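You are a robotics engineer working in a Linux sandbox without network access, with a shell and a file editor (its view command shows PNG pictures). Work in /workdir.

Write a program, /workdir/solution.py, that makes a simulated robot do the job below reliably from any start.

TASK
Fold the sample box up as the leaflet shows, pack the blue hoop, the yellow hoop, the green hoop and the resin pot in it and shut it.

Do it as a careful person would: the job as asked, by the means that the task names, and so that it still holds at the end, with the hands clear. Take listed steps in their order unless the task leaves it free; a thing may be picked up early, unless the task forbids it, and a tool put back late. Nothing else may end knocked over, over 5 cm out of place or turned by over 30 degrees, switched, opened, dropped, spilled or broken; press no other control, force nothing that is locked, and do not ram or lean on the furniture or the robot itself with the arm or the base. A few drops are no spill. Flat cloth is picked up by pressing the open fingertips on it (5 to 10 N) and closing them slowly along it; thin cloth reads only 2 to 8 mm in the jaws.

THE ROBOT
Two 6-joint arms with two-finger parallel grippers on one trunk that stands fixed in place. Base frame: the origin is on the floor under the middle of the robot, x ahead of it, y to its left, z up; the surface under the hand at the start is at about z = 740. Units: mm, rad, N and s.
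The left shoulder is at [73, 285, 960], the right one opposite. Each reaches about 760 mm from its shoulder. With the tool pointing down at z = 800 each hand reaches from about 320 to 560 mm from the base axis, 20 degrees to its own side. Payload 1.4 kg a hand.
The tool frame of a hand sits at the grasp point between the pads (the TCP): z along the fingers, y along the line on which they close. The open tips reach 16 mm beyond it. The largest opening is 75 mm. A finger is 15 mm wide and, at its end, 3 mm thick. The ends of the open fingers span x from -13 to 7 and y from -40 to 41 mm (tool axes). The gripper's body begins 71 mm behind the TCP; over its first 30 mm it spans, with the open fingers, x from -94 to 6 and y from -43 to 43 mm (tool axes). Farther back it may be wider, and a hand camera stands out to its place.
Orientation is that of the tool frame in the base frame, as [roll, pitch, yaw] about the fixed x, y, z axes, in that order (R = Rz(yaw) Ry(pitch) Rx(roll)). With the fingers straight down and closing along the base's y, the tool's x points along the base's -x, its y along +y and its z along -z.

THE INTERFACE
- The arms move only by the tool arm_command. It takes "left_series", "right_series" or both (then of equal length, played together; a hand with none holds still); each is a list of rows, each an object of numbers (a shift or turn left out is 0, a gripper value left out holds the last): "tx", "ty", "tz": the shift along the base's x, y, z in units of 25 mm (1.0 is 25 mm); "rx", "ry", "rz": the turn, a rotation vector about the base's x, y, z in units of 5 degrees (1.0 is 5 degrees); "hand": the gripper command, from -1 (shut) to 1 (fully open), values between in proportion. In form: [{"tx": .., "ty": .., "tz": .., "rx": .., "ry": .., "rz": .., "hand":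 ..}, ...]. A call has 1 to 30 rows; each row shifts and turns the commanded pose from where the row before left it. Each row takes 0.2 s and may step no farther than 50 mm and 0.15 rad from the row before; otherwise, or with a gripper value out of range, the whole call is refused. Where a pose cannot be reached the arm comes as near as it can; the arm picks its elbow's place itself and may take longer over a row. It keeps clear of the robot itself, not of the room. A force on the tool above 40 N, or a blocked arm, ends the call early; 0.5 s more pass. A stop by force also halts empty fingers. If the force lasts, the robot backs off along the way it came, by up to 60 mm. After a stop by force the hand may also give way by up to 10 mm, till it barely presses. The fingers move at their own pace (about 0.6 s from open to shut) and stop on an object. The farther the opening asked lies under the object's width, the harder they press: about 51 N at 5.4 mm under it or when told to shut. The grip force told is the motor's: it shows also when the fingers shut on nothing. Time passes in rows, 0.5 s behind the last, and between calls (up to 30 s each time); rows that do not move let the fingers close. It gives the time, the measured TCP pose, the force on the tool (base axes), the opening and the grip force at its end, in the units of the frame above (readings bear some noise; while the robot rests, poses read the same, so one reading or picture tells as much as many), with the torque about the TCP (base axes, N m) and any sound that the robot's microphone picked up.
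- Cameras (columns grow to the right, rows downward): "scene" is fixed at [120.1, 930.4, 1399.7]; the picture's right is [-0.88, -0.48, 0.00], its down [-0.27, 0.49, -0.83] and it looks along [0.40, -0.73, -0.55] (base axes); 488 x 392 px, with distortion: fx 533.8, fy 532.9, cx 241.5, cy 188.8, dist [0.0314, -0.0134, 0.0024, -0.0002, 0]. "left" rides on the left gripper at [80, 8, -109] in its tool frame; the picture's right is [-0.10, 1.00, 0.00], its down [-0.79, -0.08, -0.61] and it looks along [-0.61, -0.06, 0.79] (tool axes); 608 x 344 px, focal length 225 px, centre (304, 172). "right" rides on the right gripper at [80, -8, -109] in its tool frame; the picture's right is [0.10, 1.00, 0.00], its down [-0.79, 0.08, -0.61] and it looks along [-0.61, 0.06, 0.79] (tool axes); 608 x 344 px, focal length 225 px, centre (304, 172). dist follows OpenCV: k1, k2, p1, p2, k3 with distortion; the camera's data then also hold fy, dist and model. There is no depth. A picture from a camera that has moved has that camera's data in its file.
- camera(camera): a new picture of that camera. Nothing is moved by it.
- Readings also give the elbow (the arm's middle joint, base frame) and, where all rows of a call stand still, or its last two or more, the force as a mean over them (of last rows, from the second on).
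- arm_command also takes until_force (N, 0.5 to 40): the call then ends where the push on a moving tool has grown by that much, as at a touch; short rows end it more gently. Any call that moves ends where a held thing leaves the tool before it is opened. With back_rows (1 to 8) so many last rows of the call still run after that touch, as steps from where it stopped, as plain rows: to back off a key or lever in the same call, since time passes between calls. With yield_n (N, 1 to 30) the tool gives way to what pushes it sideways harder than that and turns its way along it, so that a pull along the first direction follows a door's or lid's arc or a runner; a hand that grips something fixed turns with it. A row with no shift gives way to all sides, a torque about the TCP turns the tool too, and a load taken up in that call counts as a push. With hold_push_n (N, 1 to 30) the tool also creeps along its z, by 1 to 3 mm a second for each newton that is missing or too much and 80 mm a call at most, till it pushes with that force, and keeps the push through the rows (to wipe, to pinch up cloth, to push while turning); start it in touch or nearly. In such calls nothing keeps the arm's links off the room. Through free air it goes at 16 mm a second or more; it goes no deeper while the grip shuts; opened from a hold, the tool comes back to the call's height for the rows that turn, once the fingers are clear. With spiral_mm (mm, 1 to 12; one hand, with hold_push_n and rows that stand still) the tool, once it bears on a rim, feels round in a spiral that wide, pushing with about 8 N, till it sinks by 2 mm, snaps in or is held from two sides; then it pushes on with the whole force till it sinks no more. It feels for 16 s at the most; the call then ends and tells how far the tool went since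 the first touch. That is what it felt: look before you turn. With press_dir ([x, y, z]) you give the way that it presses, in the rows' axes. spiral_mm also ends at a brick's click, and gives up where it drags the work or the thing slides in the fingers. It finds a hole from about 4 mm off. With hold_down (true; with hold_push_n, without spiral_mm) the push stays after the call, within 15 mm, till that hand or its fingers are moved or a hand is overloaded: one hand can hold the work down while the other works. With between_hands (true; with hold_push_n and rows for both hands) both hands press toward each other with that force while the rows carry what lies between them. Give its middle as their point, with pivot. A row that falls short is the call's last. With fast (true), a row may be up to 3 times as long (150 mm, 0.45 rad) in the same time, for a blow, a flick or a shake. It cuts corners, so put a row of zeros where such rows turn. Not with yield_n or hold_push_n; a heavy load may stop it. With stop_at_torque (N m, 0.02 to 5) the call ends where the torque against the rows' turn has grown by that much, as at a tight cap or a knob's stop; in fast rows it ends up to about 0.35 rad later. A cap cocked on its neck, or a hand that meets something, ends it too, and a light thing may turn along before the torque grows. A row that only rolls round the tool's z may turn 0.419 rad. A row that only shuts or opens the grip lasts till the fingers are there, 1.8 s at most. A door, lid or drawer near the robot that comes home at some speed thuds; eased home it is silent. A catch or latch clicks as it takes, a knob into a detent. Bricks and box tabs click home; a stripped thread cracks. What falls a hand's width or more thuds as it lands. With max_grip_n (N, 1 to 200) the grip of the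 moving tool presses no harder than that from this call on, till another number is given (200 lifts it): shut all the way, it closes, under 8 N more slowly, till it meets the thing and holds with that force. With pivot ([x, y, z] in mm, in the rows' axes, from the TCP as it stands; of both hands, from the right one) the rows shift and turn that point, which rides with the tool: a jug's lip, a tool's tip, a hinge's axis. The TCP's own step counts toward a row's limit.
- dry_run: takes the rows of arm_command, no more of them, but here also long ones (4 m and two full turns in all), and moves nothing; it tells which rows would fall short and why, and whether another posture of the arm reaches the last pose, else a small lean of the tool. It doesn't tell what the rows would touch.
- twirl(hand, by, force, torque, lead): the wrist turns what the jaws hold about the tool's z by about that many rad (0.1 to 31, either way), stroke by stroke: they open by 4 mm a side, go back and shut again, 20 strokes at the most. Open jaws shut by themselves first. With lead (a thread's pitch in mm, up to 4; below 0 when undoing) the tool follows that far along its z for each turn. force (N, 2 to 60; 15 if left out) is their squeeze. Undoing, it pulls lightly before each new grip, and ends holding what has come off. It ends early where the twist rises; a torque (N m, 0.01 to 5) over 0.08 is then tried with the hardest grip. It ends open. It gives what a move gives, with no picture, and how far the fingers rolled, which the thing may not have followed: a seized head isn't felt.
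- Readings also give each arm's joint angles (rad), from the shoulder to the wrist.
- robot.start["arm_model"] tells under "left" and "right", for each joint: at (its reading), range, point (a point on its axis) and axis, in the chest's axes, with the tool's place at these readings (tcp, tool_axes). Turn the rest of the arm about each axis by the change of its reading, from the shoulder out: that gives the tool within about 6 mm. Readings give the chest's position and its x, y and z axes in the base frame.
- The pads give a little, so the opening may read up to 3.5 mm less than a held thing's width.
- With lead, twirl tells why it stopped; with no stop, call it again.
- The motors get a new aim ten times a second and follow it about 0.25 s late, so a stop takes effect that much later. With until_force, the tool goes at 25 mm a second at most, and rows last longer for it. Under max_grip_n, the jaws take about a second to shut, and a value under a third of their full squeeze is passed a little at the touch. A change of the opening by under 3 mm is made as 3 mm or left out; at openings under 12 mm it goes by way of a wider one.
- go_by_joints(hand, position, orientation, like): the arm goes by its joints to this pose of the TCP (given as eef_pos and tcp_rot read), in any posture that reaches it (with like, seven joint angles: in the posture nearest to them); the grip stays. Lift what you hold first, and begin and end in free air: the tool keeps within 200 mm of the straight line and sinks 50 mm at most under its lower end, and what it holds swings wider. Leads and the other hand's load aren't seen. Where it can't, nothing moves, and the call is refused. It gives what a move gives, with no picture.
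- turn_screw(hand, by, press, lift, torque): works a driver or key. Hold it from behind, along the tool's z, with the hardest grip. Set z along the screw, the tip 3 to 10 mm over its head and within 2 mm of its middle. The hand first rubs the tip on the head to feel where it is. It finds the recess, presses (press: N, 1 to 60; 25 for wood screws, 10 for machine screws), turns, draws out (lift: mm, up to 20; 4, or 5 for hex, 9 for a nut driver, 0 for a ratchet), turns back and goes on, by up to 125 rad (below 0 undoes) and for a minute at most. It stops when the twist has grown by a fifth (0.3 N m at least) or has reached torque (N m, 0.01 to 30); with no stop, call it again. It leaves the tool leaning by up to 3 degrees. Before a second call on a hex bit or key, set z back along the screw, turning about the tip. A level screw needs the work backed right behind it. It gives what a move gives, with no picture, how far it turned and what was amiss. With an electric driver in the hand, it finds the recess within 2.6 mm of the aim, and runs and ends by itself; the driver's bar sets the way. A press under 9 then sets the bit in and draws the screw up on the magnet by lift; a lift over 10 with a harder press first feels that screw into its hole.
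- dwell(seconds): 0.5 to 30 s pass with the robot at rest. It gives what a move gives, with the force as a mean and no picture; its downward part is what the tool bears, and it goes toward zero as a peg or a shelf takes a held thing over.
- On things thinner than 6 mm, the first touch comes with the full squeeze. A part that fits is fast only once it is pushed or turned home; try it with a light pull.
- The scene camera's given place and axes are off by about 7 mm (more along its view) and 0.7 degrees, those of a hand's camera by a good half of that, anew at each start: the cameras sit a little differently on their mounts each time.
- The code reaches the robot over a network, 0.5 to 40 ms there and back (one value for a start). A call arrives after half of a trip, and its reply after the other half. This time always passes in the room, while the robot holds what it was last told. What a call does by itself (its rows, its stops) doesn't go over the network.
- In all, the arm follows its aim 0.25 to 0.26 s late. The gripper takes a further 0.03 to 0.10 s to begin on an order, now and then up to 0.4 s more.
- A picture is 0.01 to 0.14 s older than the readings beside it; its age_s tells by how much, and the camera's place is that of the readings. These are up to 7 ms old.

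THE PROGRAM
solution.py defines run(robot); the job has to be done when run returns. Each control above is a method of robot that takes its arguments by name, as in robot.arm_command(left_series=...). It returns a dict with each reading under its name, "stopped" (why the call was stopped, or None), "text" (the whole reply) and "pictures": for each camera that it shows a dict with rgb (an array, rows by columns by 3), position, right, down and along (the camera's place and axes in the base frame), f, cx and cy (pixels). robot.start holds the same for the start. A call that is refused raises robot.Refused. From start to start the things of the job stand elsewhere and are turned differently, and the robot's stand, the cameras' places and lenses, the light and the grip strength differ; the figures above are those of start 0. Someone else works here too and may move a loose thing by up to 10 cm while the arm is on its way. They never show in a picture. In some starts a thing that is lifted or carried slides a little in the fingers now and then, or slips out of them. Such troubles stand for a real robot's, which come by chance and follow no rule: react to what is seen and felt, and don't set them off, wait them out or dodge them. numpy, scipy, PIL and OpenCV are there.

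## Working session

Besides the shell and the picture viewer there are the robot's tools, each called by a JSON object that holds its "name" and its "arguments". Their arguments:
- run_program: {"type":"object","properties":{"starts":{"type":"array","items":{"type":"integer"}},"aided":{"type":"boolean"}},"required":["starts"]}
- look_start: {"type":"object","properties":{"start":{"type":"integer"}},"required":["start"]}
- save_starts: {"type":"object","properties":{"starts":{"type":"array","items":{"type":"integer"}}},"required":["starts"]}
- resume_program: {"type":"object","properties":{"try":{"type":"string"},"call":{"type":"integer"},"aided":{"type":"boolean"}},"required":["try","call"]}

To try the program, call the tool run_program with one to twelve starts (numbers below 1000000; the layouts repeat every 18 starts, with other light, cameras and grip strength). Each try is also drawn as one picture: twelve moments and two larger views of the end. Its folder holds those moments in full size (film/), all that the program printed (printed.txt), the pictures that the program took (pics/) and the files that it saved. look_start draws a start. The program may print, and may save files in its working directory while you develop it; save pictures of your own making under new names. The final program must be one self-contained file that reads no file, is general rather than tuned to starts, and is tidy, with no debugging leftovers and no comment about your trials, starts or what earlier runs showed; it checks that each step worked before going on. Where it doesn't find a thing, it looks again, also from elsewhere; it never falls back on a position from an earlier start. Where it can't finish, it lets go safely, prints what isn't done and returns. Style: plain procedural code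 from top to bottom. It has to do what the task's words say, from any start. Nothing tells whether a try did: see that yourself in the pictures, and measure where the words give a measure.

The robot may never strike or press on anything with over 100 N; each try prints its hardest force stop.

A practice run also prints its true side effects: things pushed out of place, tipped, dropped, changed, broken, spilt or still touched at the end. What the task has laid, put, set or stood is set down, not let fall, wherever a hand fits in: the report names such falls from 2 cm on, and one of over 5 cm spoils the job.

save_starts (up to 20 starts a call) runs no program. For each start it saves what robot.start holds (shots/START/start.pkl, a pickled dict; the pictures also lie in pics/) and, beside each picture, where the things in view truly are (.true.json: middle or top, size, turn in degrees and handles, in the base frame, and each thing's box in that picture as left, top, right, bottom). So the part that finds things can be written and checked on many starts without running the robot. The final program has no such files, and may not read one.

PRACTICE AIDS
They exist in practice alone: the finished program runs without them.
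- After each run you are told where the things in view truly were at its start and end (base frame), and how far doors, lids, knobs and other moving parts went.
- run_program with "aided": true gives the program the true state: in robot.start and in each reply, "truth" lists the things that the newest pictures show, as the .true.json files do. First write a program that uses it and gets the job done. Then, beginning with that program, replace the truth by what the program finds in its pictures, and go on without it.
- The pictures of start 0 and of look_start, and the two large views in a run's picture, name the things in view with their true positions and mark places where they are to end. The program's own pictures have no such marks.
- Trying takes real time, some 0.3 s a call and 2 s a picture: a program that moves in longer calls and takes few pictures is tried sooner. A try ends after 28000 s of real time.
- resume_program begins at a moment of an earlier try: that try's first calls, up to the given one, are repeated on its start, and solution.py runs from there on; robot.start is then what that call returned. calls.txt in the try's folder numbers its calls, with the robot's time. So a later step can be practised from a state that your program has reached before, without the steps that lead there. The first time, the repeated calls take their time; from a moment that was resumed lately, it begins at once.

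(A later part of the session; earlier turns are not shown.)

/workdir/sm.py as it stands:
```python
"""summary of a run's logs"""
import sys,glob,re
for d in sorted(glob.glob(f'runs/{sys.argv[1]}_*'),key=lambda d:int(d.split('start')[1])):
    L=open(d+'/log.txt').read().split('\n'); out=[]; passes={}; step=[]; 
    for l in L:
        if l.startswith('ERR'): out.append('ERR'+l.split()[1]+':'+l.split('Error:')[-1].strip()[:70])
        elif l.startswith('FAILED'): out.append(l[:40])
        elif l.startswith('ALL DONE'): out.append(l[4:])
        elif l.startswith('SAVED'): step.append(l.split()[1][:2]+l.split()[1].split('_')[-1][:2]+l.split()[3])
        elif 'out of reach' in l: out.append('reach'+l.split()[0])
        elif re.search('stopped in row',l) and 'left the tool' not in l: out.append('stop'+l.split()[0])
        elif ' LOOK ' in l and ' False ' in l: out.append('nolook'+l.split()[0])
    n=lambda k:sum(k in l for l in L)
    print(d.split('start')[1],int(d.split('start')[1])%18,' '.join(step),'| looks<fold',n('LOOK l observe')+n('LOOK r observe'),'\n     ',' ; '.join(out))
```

{"name": "run_program", "arguments": {"starts": [0,2,3,7,8,11,12,13,15,17,23,24], "aided": true}}

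```text
start 0: the program ran to its end; ended at 1339 s after 757 calls; force stops 0; side effects: none; picture: runs/097_start0/film.png
truly, at the start (base frame, mm): sample box middle [375.0, 17.0, 741.0], turned -80.0 degrees; blue hoop middle [428.0, -212.0, 758.0], turned 169.0 degrees; sample box inside top [377.0, 17.0, 743.0], turned -80.0 degrees; yellow hoop middle [350.0, -197.0, 758.0], turned 169.0 degrees; green hoop middle [413.0, -295.0, 758.0], turned 169.0 degrees; resin pot middle [334.0, -280.0, 759.0], turned 169.0 degrees; sample box front wall middle [283.0, 1.0, 741.0], turned to -0.0 degrees (shut 90.0, open 0.0); sample box wall top middle [256.0, -3.0, 741.0], turned to -0.0 degrees (shut 90.0, open 0.0); sample box inner wall middle [230.0, -8.0, 741.0], turned to -0.0 degrees (shut 90.0, open 0.0); sample box left front ear middle [263.0, 110.0, 741.0], turned to -0.0 degrees (shut 90.0, open 0.0); sample box right front ear middle [300.0, -108.0, 741.0], turned to -0.0 degrees (shut 90.0, open 0.0); sample board middle [381.0, -246.0, 744.0], turned 169.0 degrees; sample box left side middle [357.0, 126.0, 741.0], turned to 0.0 degrees (shut 90.0, open 0.0); sample box right side middle [394.0, -92.0, 741.0], turned to 0.0 degrees (shut 90.0, open 0.0); sample box back wall middle [467.0, 33.0, 741.0], turned to -0.0 degrees (shut 90.0, open 0.0); sample box left back ear middle [448.0, 141.0, 741.0], turned to 0.0 degrees (shut 90.0, open 0.0)
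truly, at the end (base frame, mm): sample board middle [381.0, -253.0, 744.0], turned 172.0 degrees; sample box wall top middle [364.0, -102.0, 789.0], turned to 91.8 degrees (shut 90.0, open 0.0); sample box front wall middle [364.0, -105.0, 766.0], turned to 89.4 degrees (shut 90.0, open 0.0); sample box inner wall middle [364.0, -98.0, 766.0], turned to 87.3 degrees (shut 90.0, open 0.0); sample box lid flap middle [365.0, -93.0, 767.0], turned to 85.7 degrees (shut 90.0, open 0.0); sample box left side middle [280.0, -33.0, 766.0], turned to 90.2 degrees (shut 90.0, open 0.0); sample box left lid wing middle [286.0, -29.0, 770.0], turned to 95.8 degrees (shut 90.0, open 0.0); sample box lid middle [366.0, -28.0, 788.0], turned to 94.0 degrees (shut 90.0, open 0.0); sample box back wall middle [368.0, 35.0, 766.0], turned to 87.5 degrees (shut 90.0, open 0.0); sample box right side middle [452.0, -38.0, 766.0], turned to 91.5 degrees (shut 90.0, open 0.0); sample box leaflet middle [711.0, 437.0, 873.0], turned -87.0 degrees
truly, parts that move: sample box front wall turns from 90 (shut) to 0 (open) degrees: -0 at the start, -0.1 to 90.9 on the way, 89.4 at the end; sample box wall top turns from 90 (shut) to 0 (open) degrees: -0 at the start, -0 to 97.2 on the way, 91.8 at the end; sample box inner wall turns from 90 (shut) to 0 (open) degrees: -0 at the start, -1.2 to 110.3 on the way, 87.3 at the end; sample box left front ear turns from 90 (shut) to 0 (open) degrees: -0 at the start, -71.8 to 170.5 on the way, 89.6 at the end; sample box right front ear turns from 90 (shut) to 0 (open) degrees: -0 at the start, -76.1 to 168.7 on the way, 89.6 at the end; sample box left side turns from 90 (shut) to 0 (open) degrees: 0 at the start, 0 to 160.2 on the way, 90.2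 at the end; sample box right side turns from 90 (shut) to 0 (open) degrees: 0 at the start, 0 to 160.8 on the way, 91.5 at the end; sample box back wall turns from 90 (shut) to 0 (open) degrees: -0 at the start, -0.7 to 90.5 on the way, 87.5 at the end
ALL DONE

start 2: the program ran to its end; ended at 1476 s after 874 calls; force stops 0; side effects: none; picture: runs/097_start2/film.png
truly, at the start (base frame, mm): sample box middle [311.0, 146.0, 741.0], turned -92.0 degrees; blue hoop middle [232.0, -150.0, 758.0], turned -1.0 degrees; sample box inside top [312.0, 146.0, 743.0], turned -92.0 degrees; yellow hoop middle [312.0, -151.0, 758.0], turned -1.0 degrees; green hoop middle [233.0, -66.0, 758.0], turned -1.0 degrees; resin pot middle [313.0, -67.0, 759.0], turned -1.0 degrees; sample box right side middle [307.0, 35.0, 741.0], turned to 0.0 degrees (shut 90.0, open 0.0); sample box back wall middle [404.0, 143.0, 741.0], turned to -0.0 degrees (shut 90.0, open 0.0); sample board middle [272.0, -108.0, 744.0], turned -1.0 degrees; sample box front wall middle [217.0, 149.0, 741.0], turned to -0.0 degrees (shut 90.0, open 0.0); sample box right back ear middle [400.0, 33.0, 741.0], turned to 0.0 degrees (shut 90.0, open 0.0); sample box right front ear middle [212.0, 39.0, 741.0], turned to -0.0 degrees (shut 90.0, open 0.0); sample box wall top middle [190.0, 150.0, 741.0], turned to -0.0 degrees (shut 90.0, open 0.0); sample box left side middle [314.0, 257.0, 741.0], turned to 0.0 degrees (shut 90.0, open 0.0); sample box inner wall middle [163.0, 151.0, 741.0], turned to 0.0 degrees (shut 90.0, open 0.0); sample box left back ear middle [407.0, 253.0, 741.0], turned to 0.0 degrees (shut 90.0, open 0.0)
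truly, at the end (base frame, mm): sample box middle [368.0, 51.0, 741.0], turned 1.0 degrees; blue hoop middle [320.0, 39.0, 753.0], turned -15.0 degrees; sample box inside top [368.0, 52.0, 743.0], turned 1.0 degrees; yellow hoop middle [422.0, 40.0, 753.0], turned -137.0 degrees; green hoop middle [232.0, -72.0, 758.0], turned 0.0 degrees; resin pot middle [311.0, -73.0, 759.0], turned 0.0 degrees; sample board middle [271.0, -115.0, 744.0], turned 0.0 degrees; sample box left side middle [281.0, 49.0, 766.0], turned to 89.1 degrees (shut 90.0, open 0.0); sample box front wall middle [369.0, -19.0, 766.0], turned to 89.5 degrees (shut 90.0, open 0.0); sample box wall top middle [369.0, -15.0, 790.0], turned to 78.7 degrees (shut 90.0, open 0.0); sample box inner wall middle [369.0, -12.0, 767.0], turned to 100.2 degrees (shut 90.0, open 0.0); sample box lid flap middle [363.0, 307.0, 757.0], turned to 53.7 degrees (shut 90.0, open 0.0); sample box left back ear middle [307.0, 116.0, 766.0], turned to 88.7 degrees (shut 90.0, open 0.0); sample box left lid wing middle [282.0, 233.0, 760.0], turned to 89.7 degrees (shut 90.0, open 0.0); sample box lid middle [364.0, 232.0, 742.0], turned to 0.1 degrees (shut 90.0, open 0.0); sample box right lid wing middle [445.0, 236.0, 759.0], turned to 95.7 degrees (shut 90.0, open 0.0)
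truly, parts that move: sample box right side turns from 90 (shut) to 0 (open) degrees: 0 at the start, 0 to 154.7 on the way, 88.8 at the end; sample box back wall turns from 90 (shut) to 0 (open) degrees: -0 at the start, -0.6 to 0.7 on the way, 0 at the end; sample box front wall turns from 90 (shut) to 0 (open) degrees: -0 at the start, -0.6 to 90.9 on the way, 89.5 at the end; sample box right back ear turns from 90 (shut) to 0 (open) degrees: 0 at the start, -53.1 to 168.7 on the way, 85.9 at the end; sample box right front ear turns from 90 (shut) to 0 (open) degrees: -0 at the start, -53.2 to 169 on the way, 89.6 at the end; sample box wall top turns from 90 (shut) to 0 (open) degrees: -0 at the start, -0 to 79.5 on the way, 78.7 at the end; sample box left side turns from 90 (shut) to 0 (open) degrees: 0 at the start, 0 to 151.4 on the way, 89.1 at the end; sample box inner wall turns from 90 (shut) to 0 (open) degrees: 0 at the start, -1.1 to 122.5 on the way, 100.2 at the end
FAILED pack the arm was held up (out of reach)

start 3: the program ran to its end; ended at 1244 s after 690 calls; force stops 0; side effects: none; picture: runs/097_start3/film.png
truly, at the start (base frame, mm): sample box middle [456.0, 174.0, 741.0], turned -77.0 degrees; blue hoop middle [422.0, -115.0, 758.0], turned -64.0 degrees; sample box inside top [458.0, 174.0, 743.0], turned -77.0 degrees; yellow hoop middle [457.0, -187.0, 758.0], turned -64.0 degrees; green hoop middle [498.0, -78.0, 758.0], turned -64.0 degrees; resin pot middle [533.0, -150.0, 759.0], turned -64.0 degrees; sample box inner wall middle [312.0, 141.0, 741.0], turned to -0.0 degrees (shut 90.0, open 0.0); sample box wall top middle [339.0, 147.0, 741.0], turned to -0.0 degrees (shut 90.0, open 0.0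); sample board middle [477.0, -133.0, 744.0], turned -64.0 degrees; sample box front wall middle [365.0, 153.0, 741.0], turned to -0.0 degrees (shut 90.0, open 0.0); sample box left front ear middle [339.0, 260.0, 741.0], turned to -0.0 degrees (shut 90.0, open 0.0); sample box right front ear middle [388.0, 45.0, 741.0], turned to -0.0 degrees (shut 90.0, open 0.0); sample box left side middle [432.0, 282.0, 741.0], turned to 0.0 degrees (shut 90.0, open 0.0); sample box right side middle [481.0, 66.0, 741.0], turned to 0.0 degrees (shut 90.0, open 0.0); sample box back wall middle [547.0, 195.0, 741.0], turned to -0.0 degrees (shut 90.0, open 0.0); sample box left back ear middle [522.0, 302.0, 741.0], turned to 0.0 degrees (shut 90.0, open 0.0)
truly, at the end (base frame, mm): sample box back wall middle [350.0, 117.0, 766.0], turned to 87.5 degrees (shut 90.0, open 0.0); sample box lid middle [354.0, 54.0, 788.0], turned to 93.7 degrees (shut 90.0, open 0.0); sample box left lid wing middle [273.0, 46.0, 770.0], turned to 94.8 degrees (shut 90.0, open 0.0); sample board middle [477.0, -133.0, 744.0], turned -64.0 degrees; sample box left side middle [267.0, 41.0, 766.0], turned to 89.4 degrees (shut 90.0, open 0.0); sample box wall top middle [358.0, -19.0, 790.0], turned to 88.5 degrees (shut 90.0, open 0.0); sample box right lid wing middle [435.0, 57.0, 770.0], turned to 90.9 degrees (shut 90.0, open 0.0); sample box front wall middle [359.0, -22.0, 766.0], turned to 89.4 degrees (shut 90.0, open 0.0); sample box right side middle [441.0, 53.0, 766.0], turned to 89.4 degrees (shut 90.0, open 0.0); sample box inner wall middle [358.0, -15.0, 766.0], turned to 90.7 degrees (shut 90.0, open 0.0); sample box lid flap middle [358.0, -11.0, 767.0], turned to 86.0 degrees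 (shut 90.0, open 0.0)
truly, parts that move: sample box inner wall turns from 90 (shut) to 0 (open) degrees: -0 at the start, -1.1 to 105.8 on the way, 90.7 at the end; sample box wall top turns from 90 (shut) to 0 (open) degrees: -0 at the start, -0 to 97.5 on the way, 88.5 at the end; sample box front wall turns from 90 (shut) to 0 (open) degrees: -0 at the start, -0.1 to 91.1 on the way, 89.4 at the end; sample box left front ear turns from 90 (shut) to 0 (open) degrees: -0 at the start, -75.7 to 167.8 on the way, 89.6 at the end; sample box right front ear turns from 90 (shut) to 0 (open) degrees: -0 at the start, -41.5 to 169.2 on the way, 89.6 at the end; sample box left side turns from 90 (shut) to 0 (open) degrees: 0 at the start, 0 to 160.9 on the way, 89.4 at the end; sample box right side turns from 90 (shut) to 0 (open) degrees: 0 at the start, 0 to 151.5 on the way, 89.4 at the end; sample box back wall turns from 90 (shut) to 0 (open) degrees: -0 at the start, -0.2 to 90.5 on the way, 87.5 at the end
ALL DONE

start 7: the program ran to its end; ended at 1361 s after 762 calls; force stops 0; side effects: none; picture: runs/097_start7/film.png
truly, at the start (base frame, mm): sample box middle [411.0, 194.0, 741.0], turned -75.0 degrees; blue hoop middle [457.0, -110.0, 758.0], turned -172.0 degrees; sample box inside top [412.0, 195.0, 743.0], turned -75.0 degrees; yellow hoop middle [377.0, -122.0, 758.0], turned -172.0 degrees; green hoop middle [469.0, -194.0, 758.0], turned -172.0 degrees; resin pot middle [389.0, -205.0, 759.0], turned -172.0 degrees; sample board middle [423.0, -158.0, 744.0], turned -172.0 degrees; sample box wall top middle [294.0, 164.0, 741.0], turned to -0.0 degrees (shut 90.0, open 0.0); sample box front wall middle [321.0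, 171.0, 741.0], turned to -0.0 degrees (shut 90.0, open 0.0); sample box inner wall middle [268.0, 157.0, 741.0], turned to -0.0 degrees (shut 90.0, open 0.0); sample box right front ear middle [347.0, 63.0, 741.0], turned to -0.0 degrees (shut 90.0, open 0.0); sample box right side middle [439.0, 87.0, 741.0], turned to 0.0 degrees (shut 90.0, open 0.0); sample box left front ear middle [291.0, 277.0, 741.0], turned to -0.0 degrees (shut 90.0, open 0.0); sample box left side middle [382.0, 301.0, 741.0], turned to 0.0 degrees (shut 90.0, open 0.0); sample box back wall middle [501.0, 218.0, 741.0], turned to -0.0 degrees (shut 90.0, open 0.0); sample box right back ear middle [529.0, 111.0, 741.0], turned to 0.0 degrees (shut 90.0, open 0.0)
truly, at the end (base frame, mm): sample board middle [423.0, -158.0, 744.0], turned -172.0 degrees; sample box back wall middle [372.0, 92.0, 766.0], turned to 87.6 degrees (shut 90.0, open 0.0); sample box wall top middle [365.0, -44.0, 790.0], turned to 83.9 degrees (shut 90.0, open 0.0); sample box front wall middle [365.0, -47.0, 766.0], turned to 89.4 degrees (shut 90.0, open 0.0); sample box lid middle [369.0, 29.0, 788.0], turned to 93.4 degrees (shut 90.0, open 0.0); sample box left lid wing middle [287.0, 31.0, 770.0], turned to 91.2 degrees (shut 90.0, open 0.0); sample box inner wall middle [365.0, -40.0, 767.0], turned to 95.2 degrees (shut 90.0, open 0.0); sample box lid flap middle [365.0, -36.0, 768.0], turned to 86.3 degrees (shut 90.0, open 0.0); sample box left side middle [282.0, 27.0, 766.0], turned to 89.3 degrees (shut 90.0, open 0.0); sample box right side middle [455.0, 17.0, 766.0], turned to 89.3 degrees (shut 90.0, open 0.0)
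truly, parts that move: sample box wall top turns from 90 (shut) to 0 (open) degrees: -0 at the start, -0 to 84 on the way, 83.9 at the end; sample box front wall turns from 90 (shut) to 0 (open) degrees: -0 at the start, -0.1 to 91.3 on the way, 89.4 at the end; sample box inner wall turns from 90 (shut) to 0 (open) degrees: -0 at the start, -0.4 to 121.9 on the way, 95.2 at the end; sample box right front ear turns from 90 (shut) to 0 (open) degrees: -0 at the start, -37.5 to 170.1 on the way, 89.6 at the end; sample box right side turns from 90 (shut) to 0 (open) degrees: 0 at the start, 0 to 160.8 on the way, 89.3 at the end; sample box left front ear turns from 90 (shut) to 0 (open) degrees: -0 at the start, -44.7 to 170.2 on the way, 89.6 at the end; sample box left side turns from 90 (shut) to 0 (open) degrees: 0 at the start, 0 to 152.4 on the way, 89.3 at the end; sample box back wall turns from 90 (shut) to 0 (open) degrees: -0 at the start, -0.7 to 90.5 on the way, 87.6 at the end
ALL DONE

start 8: the program ran to its end; ended at 830 s after 465 calls; force stops 0; side effects: none; picture: runs/097_start8/film.png
truly, at the start (base frame, mm): sample box middle [473.0, 239.0, 741.0], turned -90.0 degrees; blue hoop middle [511.0, -202.0, 758.0], turned 17.0 degrees; sample box inside top [475.0, 239.0, 743.0], turned -90.0 degrees; yellow hoop middle [587.0, -178.0, 758.0], turned 17.0 degrees; green hoop middle [486.0, -122.0, 758.0], turned 17.0 degrees; resin pot middle [562.0, -98.0, 759.0], turned 17.0 degrees; sample box inner wall middle [325.0, 238.0, 741.0], turned to 0.0 degrees (shut 90.0, open 0.0); sample box wall top middle [352.0, 238.0, 741.0], turned to -0.0 degrees (shut 90.0, open 0.0); sample box right front ear middle [378.0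, 128.0, 741.0], turned to -0.0 degrees (shut 90.0, open 0.0); sample box front wall middle [380.0, 238.0, 741.0], turned to -0.0 degrees (shut 90.0, open 0.0); sample box right side middle [473.0, 128.0, 741.0], turned to 0.0 degrees (shut 90.0, open 0.0); sample box left front ear middle [378.0, 349.0, 741.0], turned to -0.0 degrees (shut 90.0, open 0.0); sample box left side middle [472.0, 349.0, 741.0], turned to 0.0 degrees (shut 90.0, open 0.0); sample box right back ear middle [566.0, 128.0, 741.0], turned to 0.0 degrees (shut 90.0, open 0.0); sample box back wall middle [566.0, 239.0, 741.0], turned to -0.0 degrees (shut 90.0, open 0.0); sample box left back ear middle [565.0, 349.0, 741.0], turned to 0.0 degrees (shut 90.0, open 0.0)
truly, at the end (base frame, mm): sample box middle [476.0, 158.0, 742.0], turned -106.0 degrees; blue hoop middle [511.0, -202.0, 758.0], turned 17.0 degrees; sample box inside top [478.0, 157.0, 743.0], turned -106.0 degrees; yellow hoop middle [587.0, -178.0, 758.0], turned 17.0 degrees; green hoop middle [486.0, -122.0, 758.0], turned 17.0 degrees; resin pot middle [562.0, -98.0, 759.0], turned 17.0 degrees; sample box inner wall middle [336.0, 196.0, 752.0], turned to 24.2 degrees (shut 90.0, open 0.0); sample box wall top middle [360.0, 190.0, 742.0], turned to 1.6 degrees (shut 90.0, open 0.0); sample box front wall middle [386.0, 183.0, 742.0], turned to -0.3 degrees (shut 90.0, open 0.0); sample box right front ear middle [394.0, 110.0, 775.0], turned to 88.2 degrees (shut 90.0, open 0.0); sample box left front ear middle [427.0, 233.0, 769.0], turned to 86.7 degrees (shut 90.0, open 0.0); sample box right side middle [450.0, 66.0, 764.0], turned to 68.5 degrees (shut 90.0, open 0.0); sample box left side middle [500.0, 243.0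, 766.0], turned to 84.1 degrees (shut 90.0, open 0.0); sample box right back ear middle [521.0, 72.0, 774.0], turned to 88.8 degrees (shut 90.0, open 0.0); sample box left back ear middle [556.0, 200.0, 768.0], turned to 88.9 degrees (shut 90.0, open 0.0); sample box back wall middle [566.0, 133.0, 742.0], turned to 0.1 degrees (shut 90.0, open 0.0)
truly, parts that move: sample box inner wall turns from 90 (shut) to 0 (open) degrees: 0 at the start, -0.4 to 53.7 on the way, 24.2 at the end; sample box wall top turns from 90 (shut) to 0 (open) degrees: -0 at the start, -0 to 17 on the way, 1.6 at the end; sample box right front ear turns from 90 (shut) to 0 (open) degrees: -0 at the start, -41.9 to 169.7 on the way, 88.2 at the end; sample box front wall turns from 90 (shut) to 0 (open) degrees: -0 at the start, -1.1 to 1.6 on the way, -0.3 at the end; sample box right side turns from 90 (shut) to 0 (open) degrees: 0 at the start, 0 to 151.8 on the way, 68.5 at the end; sample box left front ear turns from 90 (shut) to 0 (open) degrees: -0 at the start, -48.8 to 168.9 on the way, 86.7 at the end; sample box left side turns from 90 (shut) to 0 (open) degrees: 0 at the start, 0 to 153.6 on the way, 84.1 at the end; sample box right back ear turns from 90 (shut) to 0 (open) degrees: 0 at the start, -41.9 to 168.4 on the way, 88.8 at the end
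FAILED roll_front_wall the arm was held up (out of reach)

start 11: the program ran to its end; ended at 1487 s after 824 calls; force stops 0; side effects: none; picture: runs/097_start11/film.png
truly, at the start (base frame, mm): sample box middle [323.0, 63.0, 741.0], turned -76.0 degrees; blue hoop middle [315.0, -189.0, 758.0], turned -160.0 degrees; sample box inside top [325.0, 63.0, 743.0], turned -76.0 degrees; yellow hoop middle [239.0, -217.0, 758.0], turned -160.0 degrees; green hoop middle [344.0, -268.0, 758.0], turned -160.0 degrees; resin pot middle [268.0, -296.0, 759.0], turned -160.0 degrees; sample box right front ear middle [258.0, -68.0, 741.0], turned to -0.0 degrees (shut 90.0, open 0.0); sample box front wall middle [233.0, 40.0, 741.0], turned to -0.0 degrees (shut 90.0, open 0.0); sample box wall top middle [206.0, 33.0, 741.0], turned to -0.0 degrees (shut 90.0, open 0.0); sample box right side middle [350.0, -44.0, 741.0], turned to 0.0 degrees (shut 90.0, open 0.0); sample box inner wall middle [180.0, 27.0, 741.0], turned to -0.0 degrees (shut 90.0, open 0.0); sample board middle [292.0, -243.0, 744.0], turned -160.0 degrees; sample box right back ear middle [440.0, -21.0, 741.0], turned to 0.0 degrees (shut 90.0, open 0.0); sample box left front ear middle [204.0, 147.0, 741.0], turned to -0.0 degrees (shut 90.0, open 0.0); sample box back wall middle [414.0, 86.0, 741.0], turned to -0.0 degrees (shut 90.0, open 0.0); sample box left side middle [296.0, 170.0, 741.0], turned to 0.0 degrees (shut 90.0, open 0.0)
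truly, at the end (base frame, mm): sample box middle [348.0, -49.0, 741.0], turned 5.0 degrees; sample board middle [292.0, -243.0, 744.0], turned -160.0 degrees; sample box wall top middle [354.0, -115.0, 790.0], turned to 89.0 degrees (shut 90.0, open 0.0); sample box front wall middle [354.0, -118.0, 766.0], turned to 89.4 degrees (shut 90.0, open 0.0); sample box inner wall middle [353.0, -111.0, 766.0], turned to 90.2 degrees (shut 90.0, open 0.0); sample box lid flap middle [353.0, -106.0, 771.0], turned to 87.3 degrees (shut 90.0, open 0.0); sample box lid middle [347.0, -42.0, 790.0], turned to 92.3 degrees (shut 90.0, open 0.0); sample box left lid wing middle [265.0, -52.0, 772.0], turned to 89.6 degrees (shut 90.0, open 0.0); sample box left side middle [261.0, -57.0, 766.0], turned to 89.2 degrees (shut 90.0, open 0.0); sample box right side middle [434.0, -41.0, 766.0], turned to 90.4 degrees (shut 90.0, open 0.0); sample box back wall middle [341.0, 21.0, 766.0], turned to 87.3 degrees (shut 90.0, open 0.0); sample box leaflet middle [634.0, 477.0, 873.0], turned -89.0 degrees
truly, parts that move: sample box right front ear turns from 90 (shut) to 0 (open) degrees: -0 at the start, -78.1 to 170.7 on the way, 89.6 at the end; sample box front wall turns from 90 (shut) to 0 (open) degrees: -0 at the start, -2.7 to 90.6 on the way, 89.4 at the end; sample box wall top turns from 90 (shut) to 0 (open) degrees: -0 at the start, -0 to 97.4 on the way, 89 at the end; sample box right side turns from 90 (shut) to 0 (open) degrees: 0 at the start, 0 to 161.3 on the way, 90.4 at the end; sample box inner wall turns from 90 (shut) to 0 (open) degrees: -0 at the start, -1.1 to 108.4 on the way, 90.2 at the end; sample box right back ear turns from 90 (shut) to 0 (open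) degrees: 0 at the start, -78.1 to 169 on the way, 89.4 at the end; sample box left front ear turns from 90 (shut) to 0 (open) degrees: -0 at the start, -50.5 to 169.5 on the way, 89.6 at the end; sample box back wall turns from 90 (shut) to 0 (open) degrees: -0 at the start, -0.6 to 90.5 on the way, 87.3 at the end
ALL DONE

start 12: the program ran to its end; ended at 208 s after 117 calls; force stops 0; side effects: none; picture: runs/097_start12/film.png
truly, at the start (base frame, mm): sample box middle [316.0, 181.0, 741.0], turned -77.0 degrees; blue hoop middle [313.0, -209.0, 758.0], turned 30.0 degrees; sample box inside top [318.0, 182.0, 743.0], turned -77.0 degrees; yellow hoop middle [382.0, -168.0, 758.0], turned 30.0 degrees; green hoop middle [271.0, -136.0, 758.0], turned 30.0 degrees; resin pot middle [340.0, -96.0, 759.0], turned 30.0 degrees; sample board middle [327.0, -152.0, 744.0], turned 30.0 degrees; sample box right side middle [341.0, 73.0, 741.0], turned to 0.0 degrees (shut 90.0, open 0.0); sample box right front ear middle [248.0, 52.0, 741.0], turned to -0.0 degrees (shut 90.0, open 0.0); sample box front wall middle [225.0, 160.0, 741.0], turned to -0.0 degrees (shut 90.0, open 0.0); sample box right back ear middle [431.0, 94.0, 741.0], turned to 0.0 degrees (shut 90.0, open 0.0); sample box wall top middle [199.0, 154.0, 741.0], turned to -0.0 degrees (shut 90.0, open 0.0); sample box back wall middle [407.0, 202.0, 741.0], turned to -0.0 degrees (shut 90.0, open 0.0); sample box inner wall middle [172.0, 148.0, 741.0], turned to -0.0 degrees (shut 90.0, open 0.0); sample box left side middle [291.0, 289.0, 741.0], turned to 0.0 degrees (shut 90.0, open 0.0); sample box left front ear middle [199.0, 268.0, 741.0], turned to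 -0.0 degrees (shut 90.0, open 0.0)
truly, at the end (base frame, mm): sample box middle [316.0, 181.0, 741.0], turned -77.0 degrees; blue hoop middle [313.0, -209.0, 758.0], turned 30.0 degrees; sample box inside top [318.0, 182.0, 743.0], turned -77.0 degrees; yellow hoop middle [382.0, -168.0, 758.0], turned 30.0 degrees; green hoop middle [271.0, -136.0, 758.0], turned 30.0 degrees; resin pot middle [340.0, -96.0, 759.0], turned 30.0 degrees; sample box wall top middle [199.0, 154.0, 741.0], turned to -0.0 degrees (shut 90.0, open 0.0); sample box inner wall middle [172.0, 148.0, 741.0], turned to -0.0 degrees (shut 90.0, open 0.0); sample box front wall middle [225.0, 160.0, 741.0], turned to -0.0 degrees (shut 90.0, open 0.0); sample box left front ear middle [199.0, 268.0, 741.0], turned to -0.0 degrees (shut 90.0, open 0.0); sample box right front ear middle [248.0, 52.0, 741.0], turned to -0.0 degrees (shut 90.0, open 0.0); sample box left side middle [291.0, 289.0, 741.0], turned to 0.0 degrees (shut 90.0, open 0.0); sample box right side middle [341.0, 73.0, 741.0], turned to 0.0 degrees (shut 90.0, open 0.0); sample box left back ear middle [382.0, 310.0, 741.0], turned to 0.0 degrees (shut 90.0, open 0.0); sample box back wall middle [407.0, 202.0, 741.0], turned to -0.0 degrees (shut 90.0, open 0.0); sample box right back ear middle [431.0, 94.0, 741.0], turned to 0.0 degrees (shut 90.0, open 0.0)
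truly, parts that move: sample box right side turns from 90 (shut) to 0 (open) degrees: 0 at the start, 0 to 0 on the way, 0 at the end; sample box right front ear turns from 90 (shut) to 0 (open) degrees: -0 at the start, -0 to -0 on the way, -0 at the end; sample box front wall turns from 90 (shut) to 0 (open) degrees: -0 at the start, -0 to -0 on the way, -0 at the end; sample box right back ear turns from 90 (shut) to 0 (open) degrees: 0 at the start, 0 to 0 on the way, 0 at the end; sample box wall top turns from 90 (shut) to 0 (open) degrees: -0 at the start, -0 to -0 on the way, -0 at the end; sample box back wall turns from 90 (shut) to 0 (open) degrees: -0 at the start, -0 to -0 on the way, -0 at the end; sample box inner wall turns from 90 (shut) to 0 (open) degrees: -0 at the start, -0 to -0 on the way, -0 at the end; sample box left side turns from 90 (shut) to 0 (open) degrees: 0 at the start, 0 to 0 on the way, 0 at the end
FAILED find_blank the arm was held up (out of reach)

start 13: the program ran to its end; ended at 1315 s after 724 calls; force stops 0; side effects: none; picture: runs/097_start13/film.png
truly, at the start (base frame, mm): sample box middle [451.0, 137.0, 741.0], turned -83.0 degrees; blue hoop middle [343.0, -93.0, 758.0], turned -68.0 degrees; sample box inside top [453.0, 138.0, 743.0], turned -83.0 degrees; yellow hoop middle [373.0, -167.0, 758.0], turned -68.0 degrees; green hoop middle [421.0, -61.0, 758.0], turned -68.0 degrees; resin pot middle [451.0, -136.0, 759.0], turned -68.0 degrees; sample board middle [397.0, -114.0, 744.0], turned -68.0 degrees; sample box inner wall middle [305.0, 119.0, 741.0], turned to 0.0 degrees (shut 90.0, open 0.0); sample box wall top middle [331.0, 122.0, 741.0], turned to -0.0 degrees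 (shut 90.0, open 0.0); sample box right front ear middle [371.0, 16.0, 741.0], turned to -0.0 degrees (shut 90.0, open 0.0); sample box front wall middle [359.0, 126.0, 741.0], turned to -0.0 degrees (shut 90.0, open 0.0); sample box left front ear middle [343.0, 235.0, 741.0], turned to -0.0 degrees (shut 90.0, open 0.0); sample box right side middle [465.0, 28.0, 741.0], turned to 0.0 degrees (shut 90.0, open 0.0); sample box left side middle [437.0, 247.0, 741.0], turned to 0.0 degrees (shut 90.0, open 0.0); sample box right back ear middle [557.0, 39.0, 741.0], turned to 0.0 degrees (shut 90.0, open 0.0); sample box back wall middle [544.0, 149.0, 741.0], turned to -0.0 degrees (shut 90.0, open 0.0)
truly, at the end (base frame, mm): sample box back wall middle [349.0, 134.0, 766.0], turned to 87.5 degrees (shut 90.0, open 0.0); sample board middle [397.0, -117.0, 744.0], turned -69.0 degrees; sample box lid middle [355.0, 71.0, 788.0], turned to 94.1 degrees (shut 90.0, open 0.0); sample box left lid wing middle [276.0, 60.0, 770.0], turned to 95.4 degrees (shut 90.0, open 0.0); sample box left side middle [270.0, 55.0, 766.0], turned to 89.4 degrees (shut 90.0, open 0.0); sample box right side middle [442.0, 72.0, 766.0], turned to 89.4 degrees (shut 90.0, open 0.0); sample box wall top middle [363.0, -2.0, 790.0], turned to 84.8 degrees (shut 90.0, open 0.0); sample box front wall middle [363.0, -5.0, 766.0], turned to 89.4 degrees (shut 90.0, open 0.0); sample box inner wall middle [362.0, 2.0, 766.0], turned to 94.3 degrees (shut 90.0, open 0.0)
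truly, parts that move: sample box inner wall turns from 90 (shut) to 0 (open) degrees: 0 at the start, -0.1 to 121.2 on the way, 94.3 at the end; sample box wall top turns from 90 (shut) to 0 (open) degrees: -0 at the start, -0 to 84.9 on the way, 84.8 at the end; sample box right front ear turns from 90 (shut) to 0 (open) degrees: -0 at the start, -42.7 to 169.8 on the way, 89.6 at the end; sample box front wall turns from 90 (shut) to 0 (open) degrees: -0 at the start, -0.1 to 91.4 on the way, 89.4 at the end; sample box left front ear turns from 90 (shut) to 0 (open) degrees: -0 at the start, -52 to 168.6 on the way, 89.6 at the end; sample box right side turns from 90 (shut) to 0 (open) degrees: 0 at the start, 0 to 151.8 on the way, 89.4 at the end; sample box left side turns from 90 (shut) to 0 (open) degrees: 0 at the start, 0 to 154.4 on the way, 89.4 at the end; sample box right back ear turns from 90 (shut) to 0 (open) degrees: 0 at the start, -42.6 to 168.7 on the way, 89.5 at the end
ALL DONE

start 15: the program ran to its end; ended at 1426 s after 801 calls; force stops 0; side effects: none; picture: runs/097_start15/film.png
truly, at the start (base frame, mm): sample box middle [352.0, 97.0, 741.0], turned -83.0 degrees; blue hoop middle [343.0, -118.0, 758.0], turned -142.0 degrees; sample box inside top [353.0, 98.0, 743.0], turned -83.0 degrees; yellow hoop middle [280.0, -167.0, 758.0], turned -142.0 degrees; green hoop middle [394.0, -184.0, 758.0], turned -142.0 degrees; resin pot middle [331.0, -234.0, 759.0], turned -142.0 degrees; sample board middle [337.0, -176.0, 744.0], turned -142.0 degrees; sample box right front ear middle [270.0, -23.0, 741.0], turned to -0.0 degrees (shut 90.0, open 0.0); sample box front wall middle [259.0, 87.0,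 741.0], turned to -0.0 degrees (shut 90.0, open 0.0); sample box wall top middle [232.0, 84.0, 741.0], turned to -0.0 degrees (shut 90.0, open 0.0); sample box inner wall middle [205.0, 81.0, 741.0], turned to 0.0 degrees (shut 90.0, open 0.0); sample box right side middle [364.0, -13.0, 741.0], turned to 0.0 degrees (shut 90.0, open 0.0); sample box left front ear middle [245.0, 196.0, 741.0], turned to -0.0 degrees (shut 90.0, open 0.0); sample box right back ear middle [456.0, -2.0, 741.0], turned to 0.0 degrees (shut 90.0, open 0.0); sample box back wall middle [444.0, 108.0, 741.0], turned to -0.0 degrees (shut 90.0, open 0.0); sample box left side middle [339.0, 207.0, 741.0], turned to 0.0 degrees (shut 90.0, open 0.0)
truly, at the end (base frame, mm): sample board middle [337.0, -187.0, 744.0], turned -143.0 degrees; sample box back wall middle [354.0, 83.0, 766.0], turned to 87.4 degrees (shut 90.0, open 0.0); sample box wall top middle [358.0, -54.0, 790.0], turned to 79.2 degrees (shut 90.0, open 0.0); sample box front wall middle [358.0, -57.0, 766.0], turned to 89.5 degrees (shut 90.0, open 0.0); sample box inner wall middle [358.0, -50.0, 767.0], turned to 99.8 degrees (shut 90.0, open 0.0); sample box lid flap middle [357.0, -45.0, 769.0], turned to 86.5 degrees (shut 90.0, open 0.0); sample box lid middle [356.0, 19.0, 789.0], turned to 93.2 degrees (shut 90.0, open 0.0); sample box left lid wing middle [274.0, 15.0, 771.0], turned to 90.2 degrees (shut 90.0, open 0.0); sample box left side middle [269.0, 10.0, 766.0], turned to 89.5 degrees (shut 90.0, open 0.0); sample box leaflet middle [614.0, 486.0, 873.0], turned -90.0 degrees; sample box right side middle [443.0, 15.0, 766.0], turned to 89.3 degrees (shut 90.0, open 0.0)
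truly, parts that move: sample box right front ear turns from 90 (shut) to 0 (open) degrees: -0 at the start, -45.4 to 169.5 on the way, 89.6 at the end; sample box front wall turns from 90 (shut) to 0 (open) degrees: -0 at the start, -0.1 to 90.7 on the way, 89.5 at the end; sample box wall top turns from 90 (shut) to 0 (open) degrees: -0 at the start, -0 to 80 on the way, 79.2 at the end; sample box inner wall turns from 90 (shut) to 0 (open) degrees: 0 at the start, -0.8 to 122.2 on the way, 99.8 at the end; sample box right side turns from 90 (shut) to 0 (open) degrees: 0 at the start, 0 to 152.6 on the way, 89.3 at the end; sample box left front ear turns from 90 (shut) to 0 (open) degrees: -0 at the start, -50 to 170.9 on the way, 89.6 at the end; sample box right back ear turns from 90 (shut) to 0 (open) degrees: 0 at the start, -45.4 to 172 on the way, 89.4 at the end; sample box back wall turns from 90 (shut) to 0 (open) degrees: -0 at the start, -0.7 to 90.5 on the way, 87.4 at the end
ALL DONE

start 17: the program ran to its end; ended at 1403 s after 784 calls; force stops 0; side effects: none; picture: runs/097_start17/film.png
truly, at the start (base frame, mm): sample box middle [396.0, 63.0, 741.0], turned -78.0 degrees; blue hoop middle [343.0, -266.0, 758.0], turned -38.0 degrees; sample box inside top [398.0, 64.0, 743.0], turned -78.0 degrees; yellow hoop middle [405.0, -316.0, 758.0], turned -38.0 degrees; green hoop middle [395.0, -200.0, 758.0], turned -38.0 degrees; resin pot middle [457.0, -250.0, 759.0], turned -38.0 degrees; sample box wall top middle [278.0, 38.0, 741.0], turned to -0.0 degrees (shut 90.0, open 0.0); sample box inner wall middle [252.0, 32.0, 741.0], turned to 0.0 degrees (shut 90.0, open 0.0); sample box front wall middle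 [305.0, 44.0, 741.0], turned to -0.0 degrees (shut 90.0, open 0.0); sample box left front ear middle [280.0, 151.0, 741.0], turned to -0.0 degrees (shut 90.0, open 0.0); sample box right front ear middle [326.0, -65.0, 741.0], turned to -0.0 degrees (shut 90.0, open 0.0); sample box left side middle [373.0, 171.0, 741.0], turned to 0.0 degrees (shut 90.0, open 0.0); sample box right side middle [419.0, -45.0, 741.0], turned to 0.0 degrees (shut 90.0, open 0.0); sample box back wall middle [487.0, 83.0, 741.0], turned to -0.0 degrees (shut 90.0, open 0.0); sample board middle [400.0, -258.0, 744.0], turned -38.0 degrees; sample box left back ear middle [464.0, 191.0, 741.0], turned to 0.0 degrees (shut 90.0, open 0.0)
truly, at the end (base frame, mm): sample board middle [400.0, -258.0, 744.0], turned -38.0 degrees; sample box wall top middle [361.0, -109.0, 790.0], turned to 79.1 degrees (shut 90.0, open 0.0); sample box front wall middle [361.0, -112.0, 766.0], turned to 89.5 degrees (shut 90.0, open 0.0); sample box inner wall middle [361.0, -105.0, 767.0], turned to 99.9 degrees (shut 90.0, open 0.0); sample box lid flap middle [361.0, -101.0, 771.0], turned to 87.6 degrees (shut 90.0, open 0.0); sample box lid middle [364.0, -36.0, 790.0], turned to 92.0 degrees (shut 90.0, open 0.0); sample box left lid wing middle [283.0, -36.0, 772.0], turned to 93.6 degrees (shut 90.0, open 0.0); sample box left side middle [277.0, -40.0, 766.0], turned to 90.6 degrees (shut 90.0, open 0.0); sample box back wall middle [366.0, 27.0, 766.0], turned to 87.3 degrees (shut 90.0, open 0.0); sample box right side middle [450.0, -46.0, 766.0], turned to 90.5 degrees (shut 90.0, open 0.0); sample box leaflet middle [660.0, 470.0, 873.0], turned -90.0 degrees
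truly, parts that move: sample box wall top turns from 90 (shut) to 0 (open) degrees: -0 at the start, -0 to 80.5 on the way, 79.1 at the end; sample box inner wall turns from 90 (shut) to 0 (open) degrees: 0 at the start, -0.8 to 120.7 on the way, 99.9 at the end; sample box front wall turns from 90 (shut) to 0 (open) degrees: -0 at the start, -2.5 to 90.9 on the way, 89.5 at the end; sample box left front ear turns from 90 (shut) to 0 (open) degrees: -0 at the start, -42.7 to 169.1 on the way, 89.6 at the end; sample box right front ear turns from 90 (shut) to 0 (open) degrees: -0 at the start, -53.5 to 169.9 on the way, 89.6 at the end; sample box left side turns from 90 (shut) to 0 (open) degrees: 0 at the start, 0 to 151.8 on the way, 90.6 at the end; sample box right side turns from 90 (shut) to 0 (open) degrees: 0 at the start, 0 to 154.8 on the way, 90.5 at the end; sample box back wall turns from 90 (shut) to 0 (open) degrees: -0 at the start, -0.7 to 90.5 on the way, 87.3 at the end
ALL DONE

start 23: the program ran to its end; ended at 1464 s after 844 calls; force stops 1, the hardest at 59 N; side effects: none; picture: runs/097_start23/film.png
truly, at the start (base frame, mm): sample box middle [360.0, 105.0, 741.0], turned -127.0 degrees; blue hoop middle [384.0, -147.0, 758.0], turned -128.0 degrees; sample box inside top [362.0, 104.0, 743.0], turned -127.0 degrees; yellow hoop middle [335.0, -210.0, 758.0], turned -128.0 degrees; green hoop middle [450.0, -198.0, 758.0], turned -128.0 degrees; resin pot middle [401.0, -261.0, 759.0], turned -128.0 degrees; sample board middle [393.0, -204.0, 744.0], turned -128.0 degrees; sample box right side middle [294.0, 17.0, 741.0], turned to 0.0 degrees (shut 90.0, open 0.0); sample box front wall middle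 [286.0, 162.0, 741.0], turned to -0.0 degrees (shut 90.0, open 0.0); sample box back wall middle [435.0, 49.0, 741.0], turned to -0.0 degrees (shut 90.0, open 0.0); sample box right front ear middle [218.0, 74.0, 741.0], turned to -0.0 degrees (shut 90.0, open 0.0); sample box wall top middle [264.0, 178.0, 741.0], turned to -0.0 degrees (shut 90.0, open 0.0); sample box right back ear middle [368.0, -39.0, 741.0], turned to 0.0 degrees (shut 90.0, open 0.0); sample box inner wall middle [242.0, 194.0, 741.0], turned to 0.0 degrees (shut 90.0, open 0.0); sample box left side middle [427.0, 194.0, 741.0], turned to 0.0 degrees (shut 90.0, open 0.0); sample box left front ear middle [351.0, 251.0, 741.0], turned to -0.0 degrees (shut 90.0, open 0.0)
truly, at the end (base frame, mm): sample board middle [393.0, -207.0, 744.0], turned -127.0 degrees; sample box wall top middle [372.0, -80.0, 789.0], turned to 90.6 degrees (shut 90.0, open 0.0); sample box front wall middle [372.0, -83.0, 766.0], turned to 89.4 degrees (shut 90.0, open 0.0); sample box inner wall middle [372.0, -76.0, 766.0], turned to 88.5 degrees (shut 90.0, open 0.0); sample box lid flap middle [372.0, -71.0, 769.0], turned to 86.4 degrees (shut 90.0, open 0.0); sample box back wall middle [380.0, 56.0, 766.0], turned to 87.4 degrees (shut 90.0, open 0.0); sample box lid middle [376.0, -7.0, 789.0], turned to 93.2 degrees (shut 90.0, open 0.0); sample box left lid wing middle [294.0, -5.0, 771.0], turned to 90.0 degrees (shut 90.0, open 0.0); sample box left side middle [289.0, -9.0, 766.0], turned to 89.9 degrees (shut 90.0, open 0.0); sample box right side middle [462.0, -19.0, 766.0], turned to 89.4 degrees (shut 90.0, open 0.0); sample box leaflet middle [683.0, 542.0, 873.0], turned -90.0 degrees
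truly, parts that move: sample box right side turns from 90 (shut) to 0 (open) degrees: 0 at the start, 0 to 152.9 on the way, 89.4 at the end; sample box front wall turns from 90 (shut) to 0 (open) degrees: -0 at the start, -0.1 to 90.6 on the way, 89.4 at the end; sample box back wall turns from 90 (shut) to 0 (open) degrees: -0 at the start, -0.8 to 90.5 on the way, 87.4 at the end; sample box right front ear turns from 90 (shut) to 0 (open) degrees: -0 at the start, -46.3 to 169.1 on the way, 89.6 at the end; sample box wall top turns from 90 (shut) to 0 (open) degrees: -0 at the start, -0 to 97.6 on the way, 90.6 at the end; sample box right back ear turns from 90 (shut) to 0 (open) degrees: 0 at the start, -46.3 to 171.1 on the way, 89.4 at the end; sample box inner wall turns from 90 (shut) to 0 (open) degrees: 0 at the start, -1.1 to 107.8 on the way, 88.5 at the end; sample box left side turns from 90 (shut) to 0 (open) degrees: 0 at the start, 0 to 152.1 on the way, 89.9 at the end
ALL DONE

start 24: the program ran to its end; ended at 1348 s after 742 calls; force stops 0; side effects: none; picture: runs/097_start24/film.png
truly, at the start (base frame, mm): sample box middle [259.0, 192.0, 741.0], turned -86.0 degrees; blue hoop middle [388.0, -142.0, 758.0], turned 95.0 degrees; sample box inside top [260.0, 192.0, 743.0], turned -86.0 degrees; yellow hoop middle [381.0, -62.0, 758.0], turned 95.0 degrees; green hoop middle [304.0, -149.0, 758.0], turned 95.0 degrees; resin pot middle [297.0, -69.0, 759.0], turned 95.0 degrees; sample board middle [343.0, -105.0, 744.0], turned 95.0 degrees; sample box right side middle [266.0, 81.0, 741.0], turned to 0.0 degrees (shut 90.0, open 0.0); sample box right front ear middle [171.0, 75.0, 741.0], turned to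 -0.0 degrees (shut 90.0, open 0.0); sample box right back ear middle [358.0, 88.0, 741.0], turned to 0.0 degrees (shut 90.0, open 0.0); sample box front wall middle [165.0, 185.0, 741.0], turned to -0.0 degrees (shut 90.0, open 0.0); sample box back wall middle [352.0, 198.0, 741.0], turned to -0.0 degrees (shut 90.0, open 0.0); sample box right lid wing middle [449.0, 104.0, 741.0], turned to 0.0 degrees (shut 90.0, open 0.0); sample box left side middle [251.0, 302.0, 741.0], turned to 0.0 degrees (shut 90.0, open 0.0); sample box lid middle [439.0, 204.0, 741.0], turned to -0.0 degrees (shut 90.0, open 0.0); sample box left front ear middle [156.0, 295.0, 741.0], turned to -0.0 degrees (shut 90.0, open 0.0)
truly, at the end (base frame, mm): sample box back wall middle [360.0, 140.0, 766.0], turned to 87.4 degrees (shut 90.0, open 0.0); sample box lid middle [362.0, 77.0, 789.0], turned to 93.1 degrees (shut 90.0, open 0.0); sample board middle [343.0, -108.0, 744.0], turned 93.0 degrees; sample box left lid wing middle [281.0, 72.0, 771.0], turned to 94.7 degrees (shut 90.0, open 0.0); sample box left side middle [275.0, 67.0, 766.0], turned to 89.3 degrees (shut 90.0, open 0.0); sample box right side middle [448.0, 72.0, 766.0], turned to 89.3 degrees (shut 90.0, open 0.0); sample box wall top middle [364.0, 4.0, 790.0], turned to 80.9 degrees (shut 90.0, open 0.0); sample box lid flap middle [363.0, 12.0, 769.0], turned to 86.5 degrees (shut 90.0, open 0.0); sample box inner wall middle [363.0, 7.0, 767.0], turned to 98.1 degrees (shut 90.0, open 0.0); sample box front wall middle [364.0, 0.0, 766.0], turned to 89.5 degrees (shut 90.0, open 0.0); sample box leaflet middle [582.0, 578.0, 873.0], turned -95.0 degrees
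truly, parts that move: sample box right side turns from 90 (shut) to 0 (open) degrees: 0 at the start, 0 to 152 on the way, 89.3 at the end; sample box right front ear turns from 90 (shut) to 0 (open) degrees: -0 at the start, -43.2 to 169.4 on the way, 89.6 at the end; sample box right back ear turns from 90 (shut) to 0 (open) degrees: 0 at the start, -43.1 to 167.8 on the way, 89.6 at the end; sample box front wall turns from 90 (shut) to 0 (open) degrees: -0 at the start, -0.1 to 91.4 on the way, 89.5 at the end; sample box back wall turns from 90 (shut) to 0 (open) degrees: -0 at the start, -0.7 to 90.5 on the way, 87.4 at the end; sample box right lid wing turns from 90 (shut) to 0 (open) degrees: 0 at the start, 0 to 172 on the way, 93.3 at the end; sample box left side turns from 90 (shut) to 0 (open) degrees: 0 at the start, 0 to 160 on the way, 89.3 at the end; sample box lid turns from 90 (shut) to 0 (open) degrees: -0 at the start, -0 to 93.1 on the way, 93.1 at the end
ALL DONE
```

```bash
cd /workdir; python sm.py 097 | cut -c1-600
```

```text
0 0 fibl40 fibo44 rasi151 seup191 foea288 rowa440 sqea469 brre477 rafl640 papa711 shli755 | looks<fold 50 
      reach430 ; DONE bw=88 fw=89 iw=87 lbe=90 lfe=90 lw=96 ls=90 l=94 lf=86 rbe=90 rfe=90 rw=92 rs=92 wt=92
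2 2 fibl40 fibo44 rasi176 seup215 foea312 rowa420 sqea422 brre438 rafl696 | looks<fold 60 
      reach740 ; reach741 ; reach742 ; reach743 ; reach744 ; reach745 ; reach746 ; reach756 ; reach757 ; reach758 ; reach759 ; reach760 ; reach761 ; reach762 ; reach772 ; reach773 ; reach774 ; reach775 ; reach776 ; reach777 ; reach778 ; reach788 ; reach789 ; reach790 ; reach791 ; reach792 ; reach793 ; reach794 ; reach804 ; reach805 ; reach806 ; reach807 ; reach808 ; reach809 ; reach810 ; reach820 ; reach821 ; reach822 ; reach823 ; ERR823:the arm was held up (out of reach) ; reach839 ; reach840 ; reach841 ; reach842 ; reach843 ; reach844 ; reach854 ; reach855 ; reach856 ; reach857 ; ERR857:the 
3 3 fibl41 fibo45 rasi143 seup182 foea279 rowa397 sqea399 brre408 rafl572 papa643 shli688 | looks<fold 47 
      DONE bw=88 fw=89 iw=91 lbe=90 lfe=90 lw=95 ls=89 l=94 lf=86 rbe=89 rfe=90 rw=91 rs=89 wt=88
7 7 fibl41 fibo45 rasi156 seup195 foea292 rowa423 sqea425 brre434 rafl633 papa716 shli760 | looks<fold 53 
      DONE bw=88 fw=89 iw=95 lbe=90 lfe=90 lw=91 ls=89 l=93 lf=86 rbe=89 rfe=90 rw=95 rs=89 wt=84
8 8 fibl41 fibo45 rasi156 seup209 foea306 | looks<fold 28 
      reach426 ; reach429 ; reach430 ; reach431 ; ERR431:the arm was held up (out of reach) ; reach433 ; reach434 ; reach435 ; reach437 ; reach438 ; reach439 ; reach440 ; reach441 ; reach442 ; reach443 ; reach444 ; reach445 ; reach446 ; reach447 ; reach448 ; reach450 ; reach451 ; reach452 ; reach454 ; reach455 ; reach456 ; reach457 ; reach458 ; reach459 ; reach460 ; reach461 ; reach462 ; reach463 ; reach464 ; reach465 ; FAILED roll_front_wall the arm was held 
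11 11 fibl41 fibo45 rasi178 seup273 foea378 rowa499 sqea501 brre511 rafl698 papa778 shli822 | looks<fold 58 
      DONE bw=87 fw=89 iw=90 lbe=89 lfe=90 lw=90 ls=89 l=92 lf=87 rbe=89 rfe=90 rw=91 rs=90 wt=89
12 12  | looks<fold 0 
      reach37 ; reach38 ; reach39 ; ERR39:the arm was held up (out of reach) ; reach76 ; reach77 ; reach78 ; ERR78:the arm was held up (out of reach) ; reach115 ; reach116 ; reach117 ; ERR117:the arm was held up (out of reach) ; FAILED find_blank the arm was held up (o
13 13 fibl39 fibo43 rasi149 seup188 foea285 rowa389 sqea391 brre407 rafl606 papa678 shli722 | looks<fold 52 
      DONE bw=88 fw=89 iw=94 lbe=90 lfe=90 lw=95 ls=89 l=94 lf=86 rbe=90 rfe=90 rw=91 rs=89 wt=85
15 15 fibl39 fibo43 rasi189 seup241 foea339 rowa442 sqea444 brre461 rafl683 papa755 shli799 | looks<fold 59 
      DONE bw=87 fw=90 iw=100 lbe=89 lfe=90 lw=90 ls=90 l=93 lf=86 rbe=89 rfe=90 rw=91 rs=89 wt=79
17 17 fibl40 fibo44 rasi155 seup194 foea292 rowa382 sqea411 brre419 rafl667 papa738 shli782 | looks<fold 56 
      DONE bw=87 fw=90 iw=100 lbe=89 lfe=90 lw=94 ls=91 l=92 lf=88 rbe=89 rfe=90 rw=90 rs=90 wt=79
23 5 fibl40 fibo44 rasi155 seup194 foea291 rowa430 sqea432 brre449 rafl727 papa798 shli842 | looks<fold 60 
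      stop550 ; ERR550:the arm was held up (stopped in row 6 (left hand): the force on the to ; reach554 ; reach555 ; reach556 ; DONE bw=87 fw=89 iw=88 lbe=89 lfe=90 lw=90 ls=90 l=93 lf=86 rbe=89 rfe=90 rw=91 rs=89 wt=91
24 6 fibl40 fibo44 rasi167 seup206 foea303 rowa395 sqea397 brre413 rafl625 papa696 shli740 | looks<fold 52 
      DONE bw=87 fw=90 iw=98 lbe=89 lfe=90 lw=95 ls=89 l=93 lf=86 rbe=90 rfe=90 rw=93 rs=89 wt=81
```

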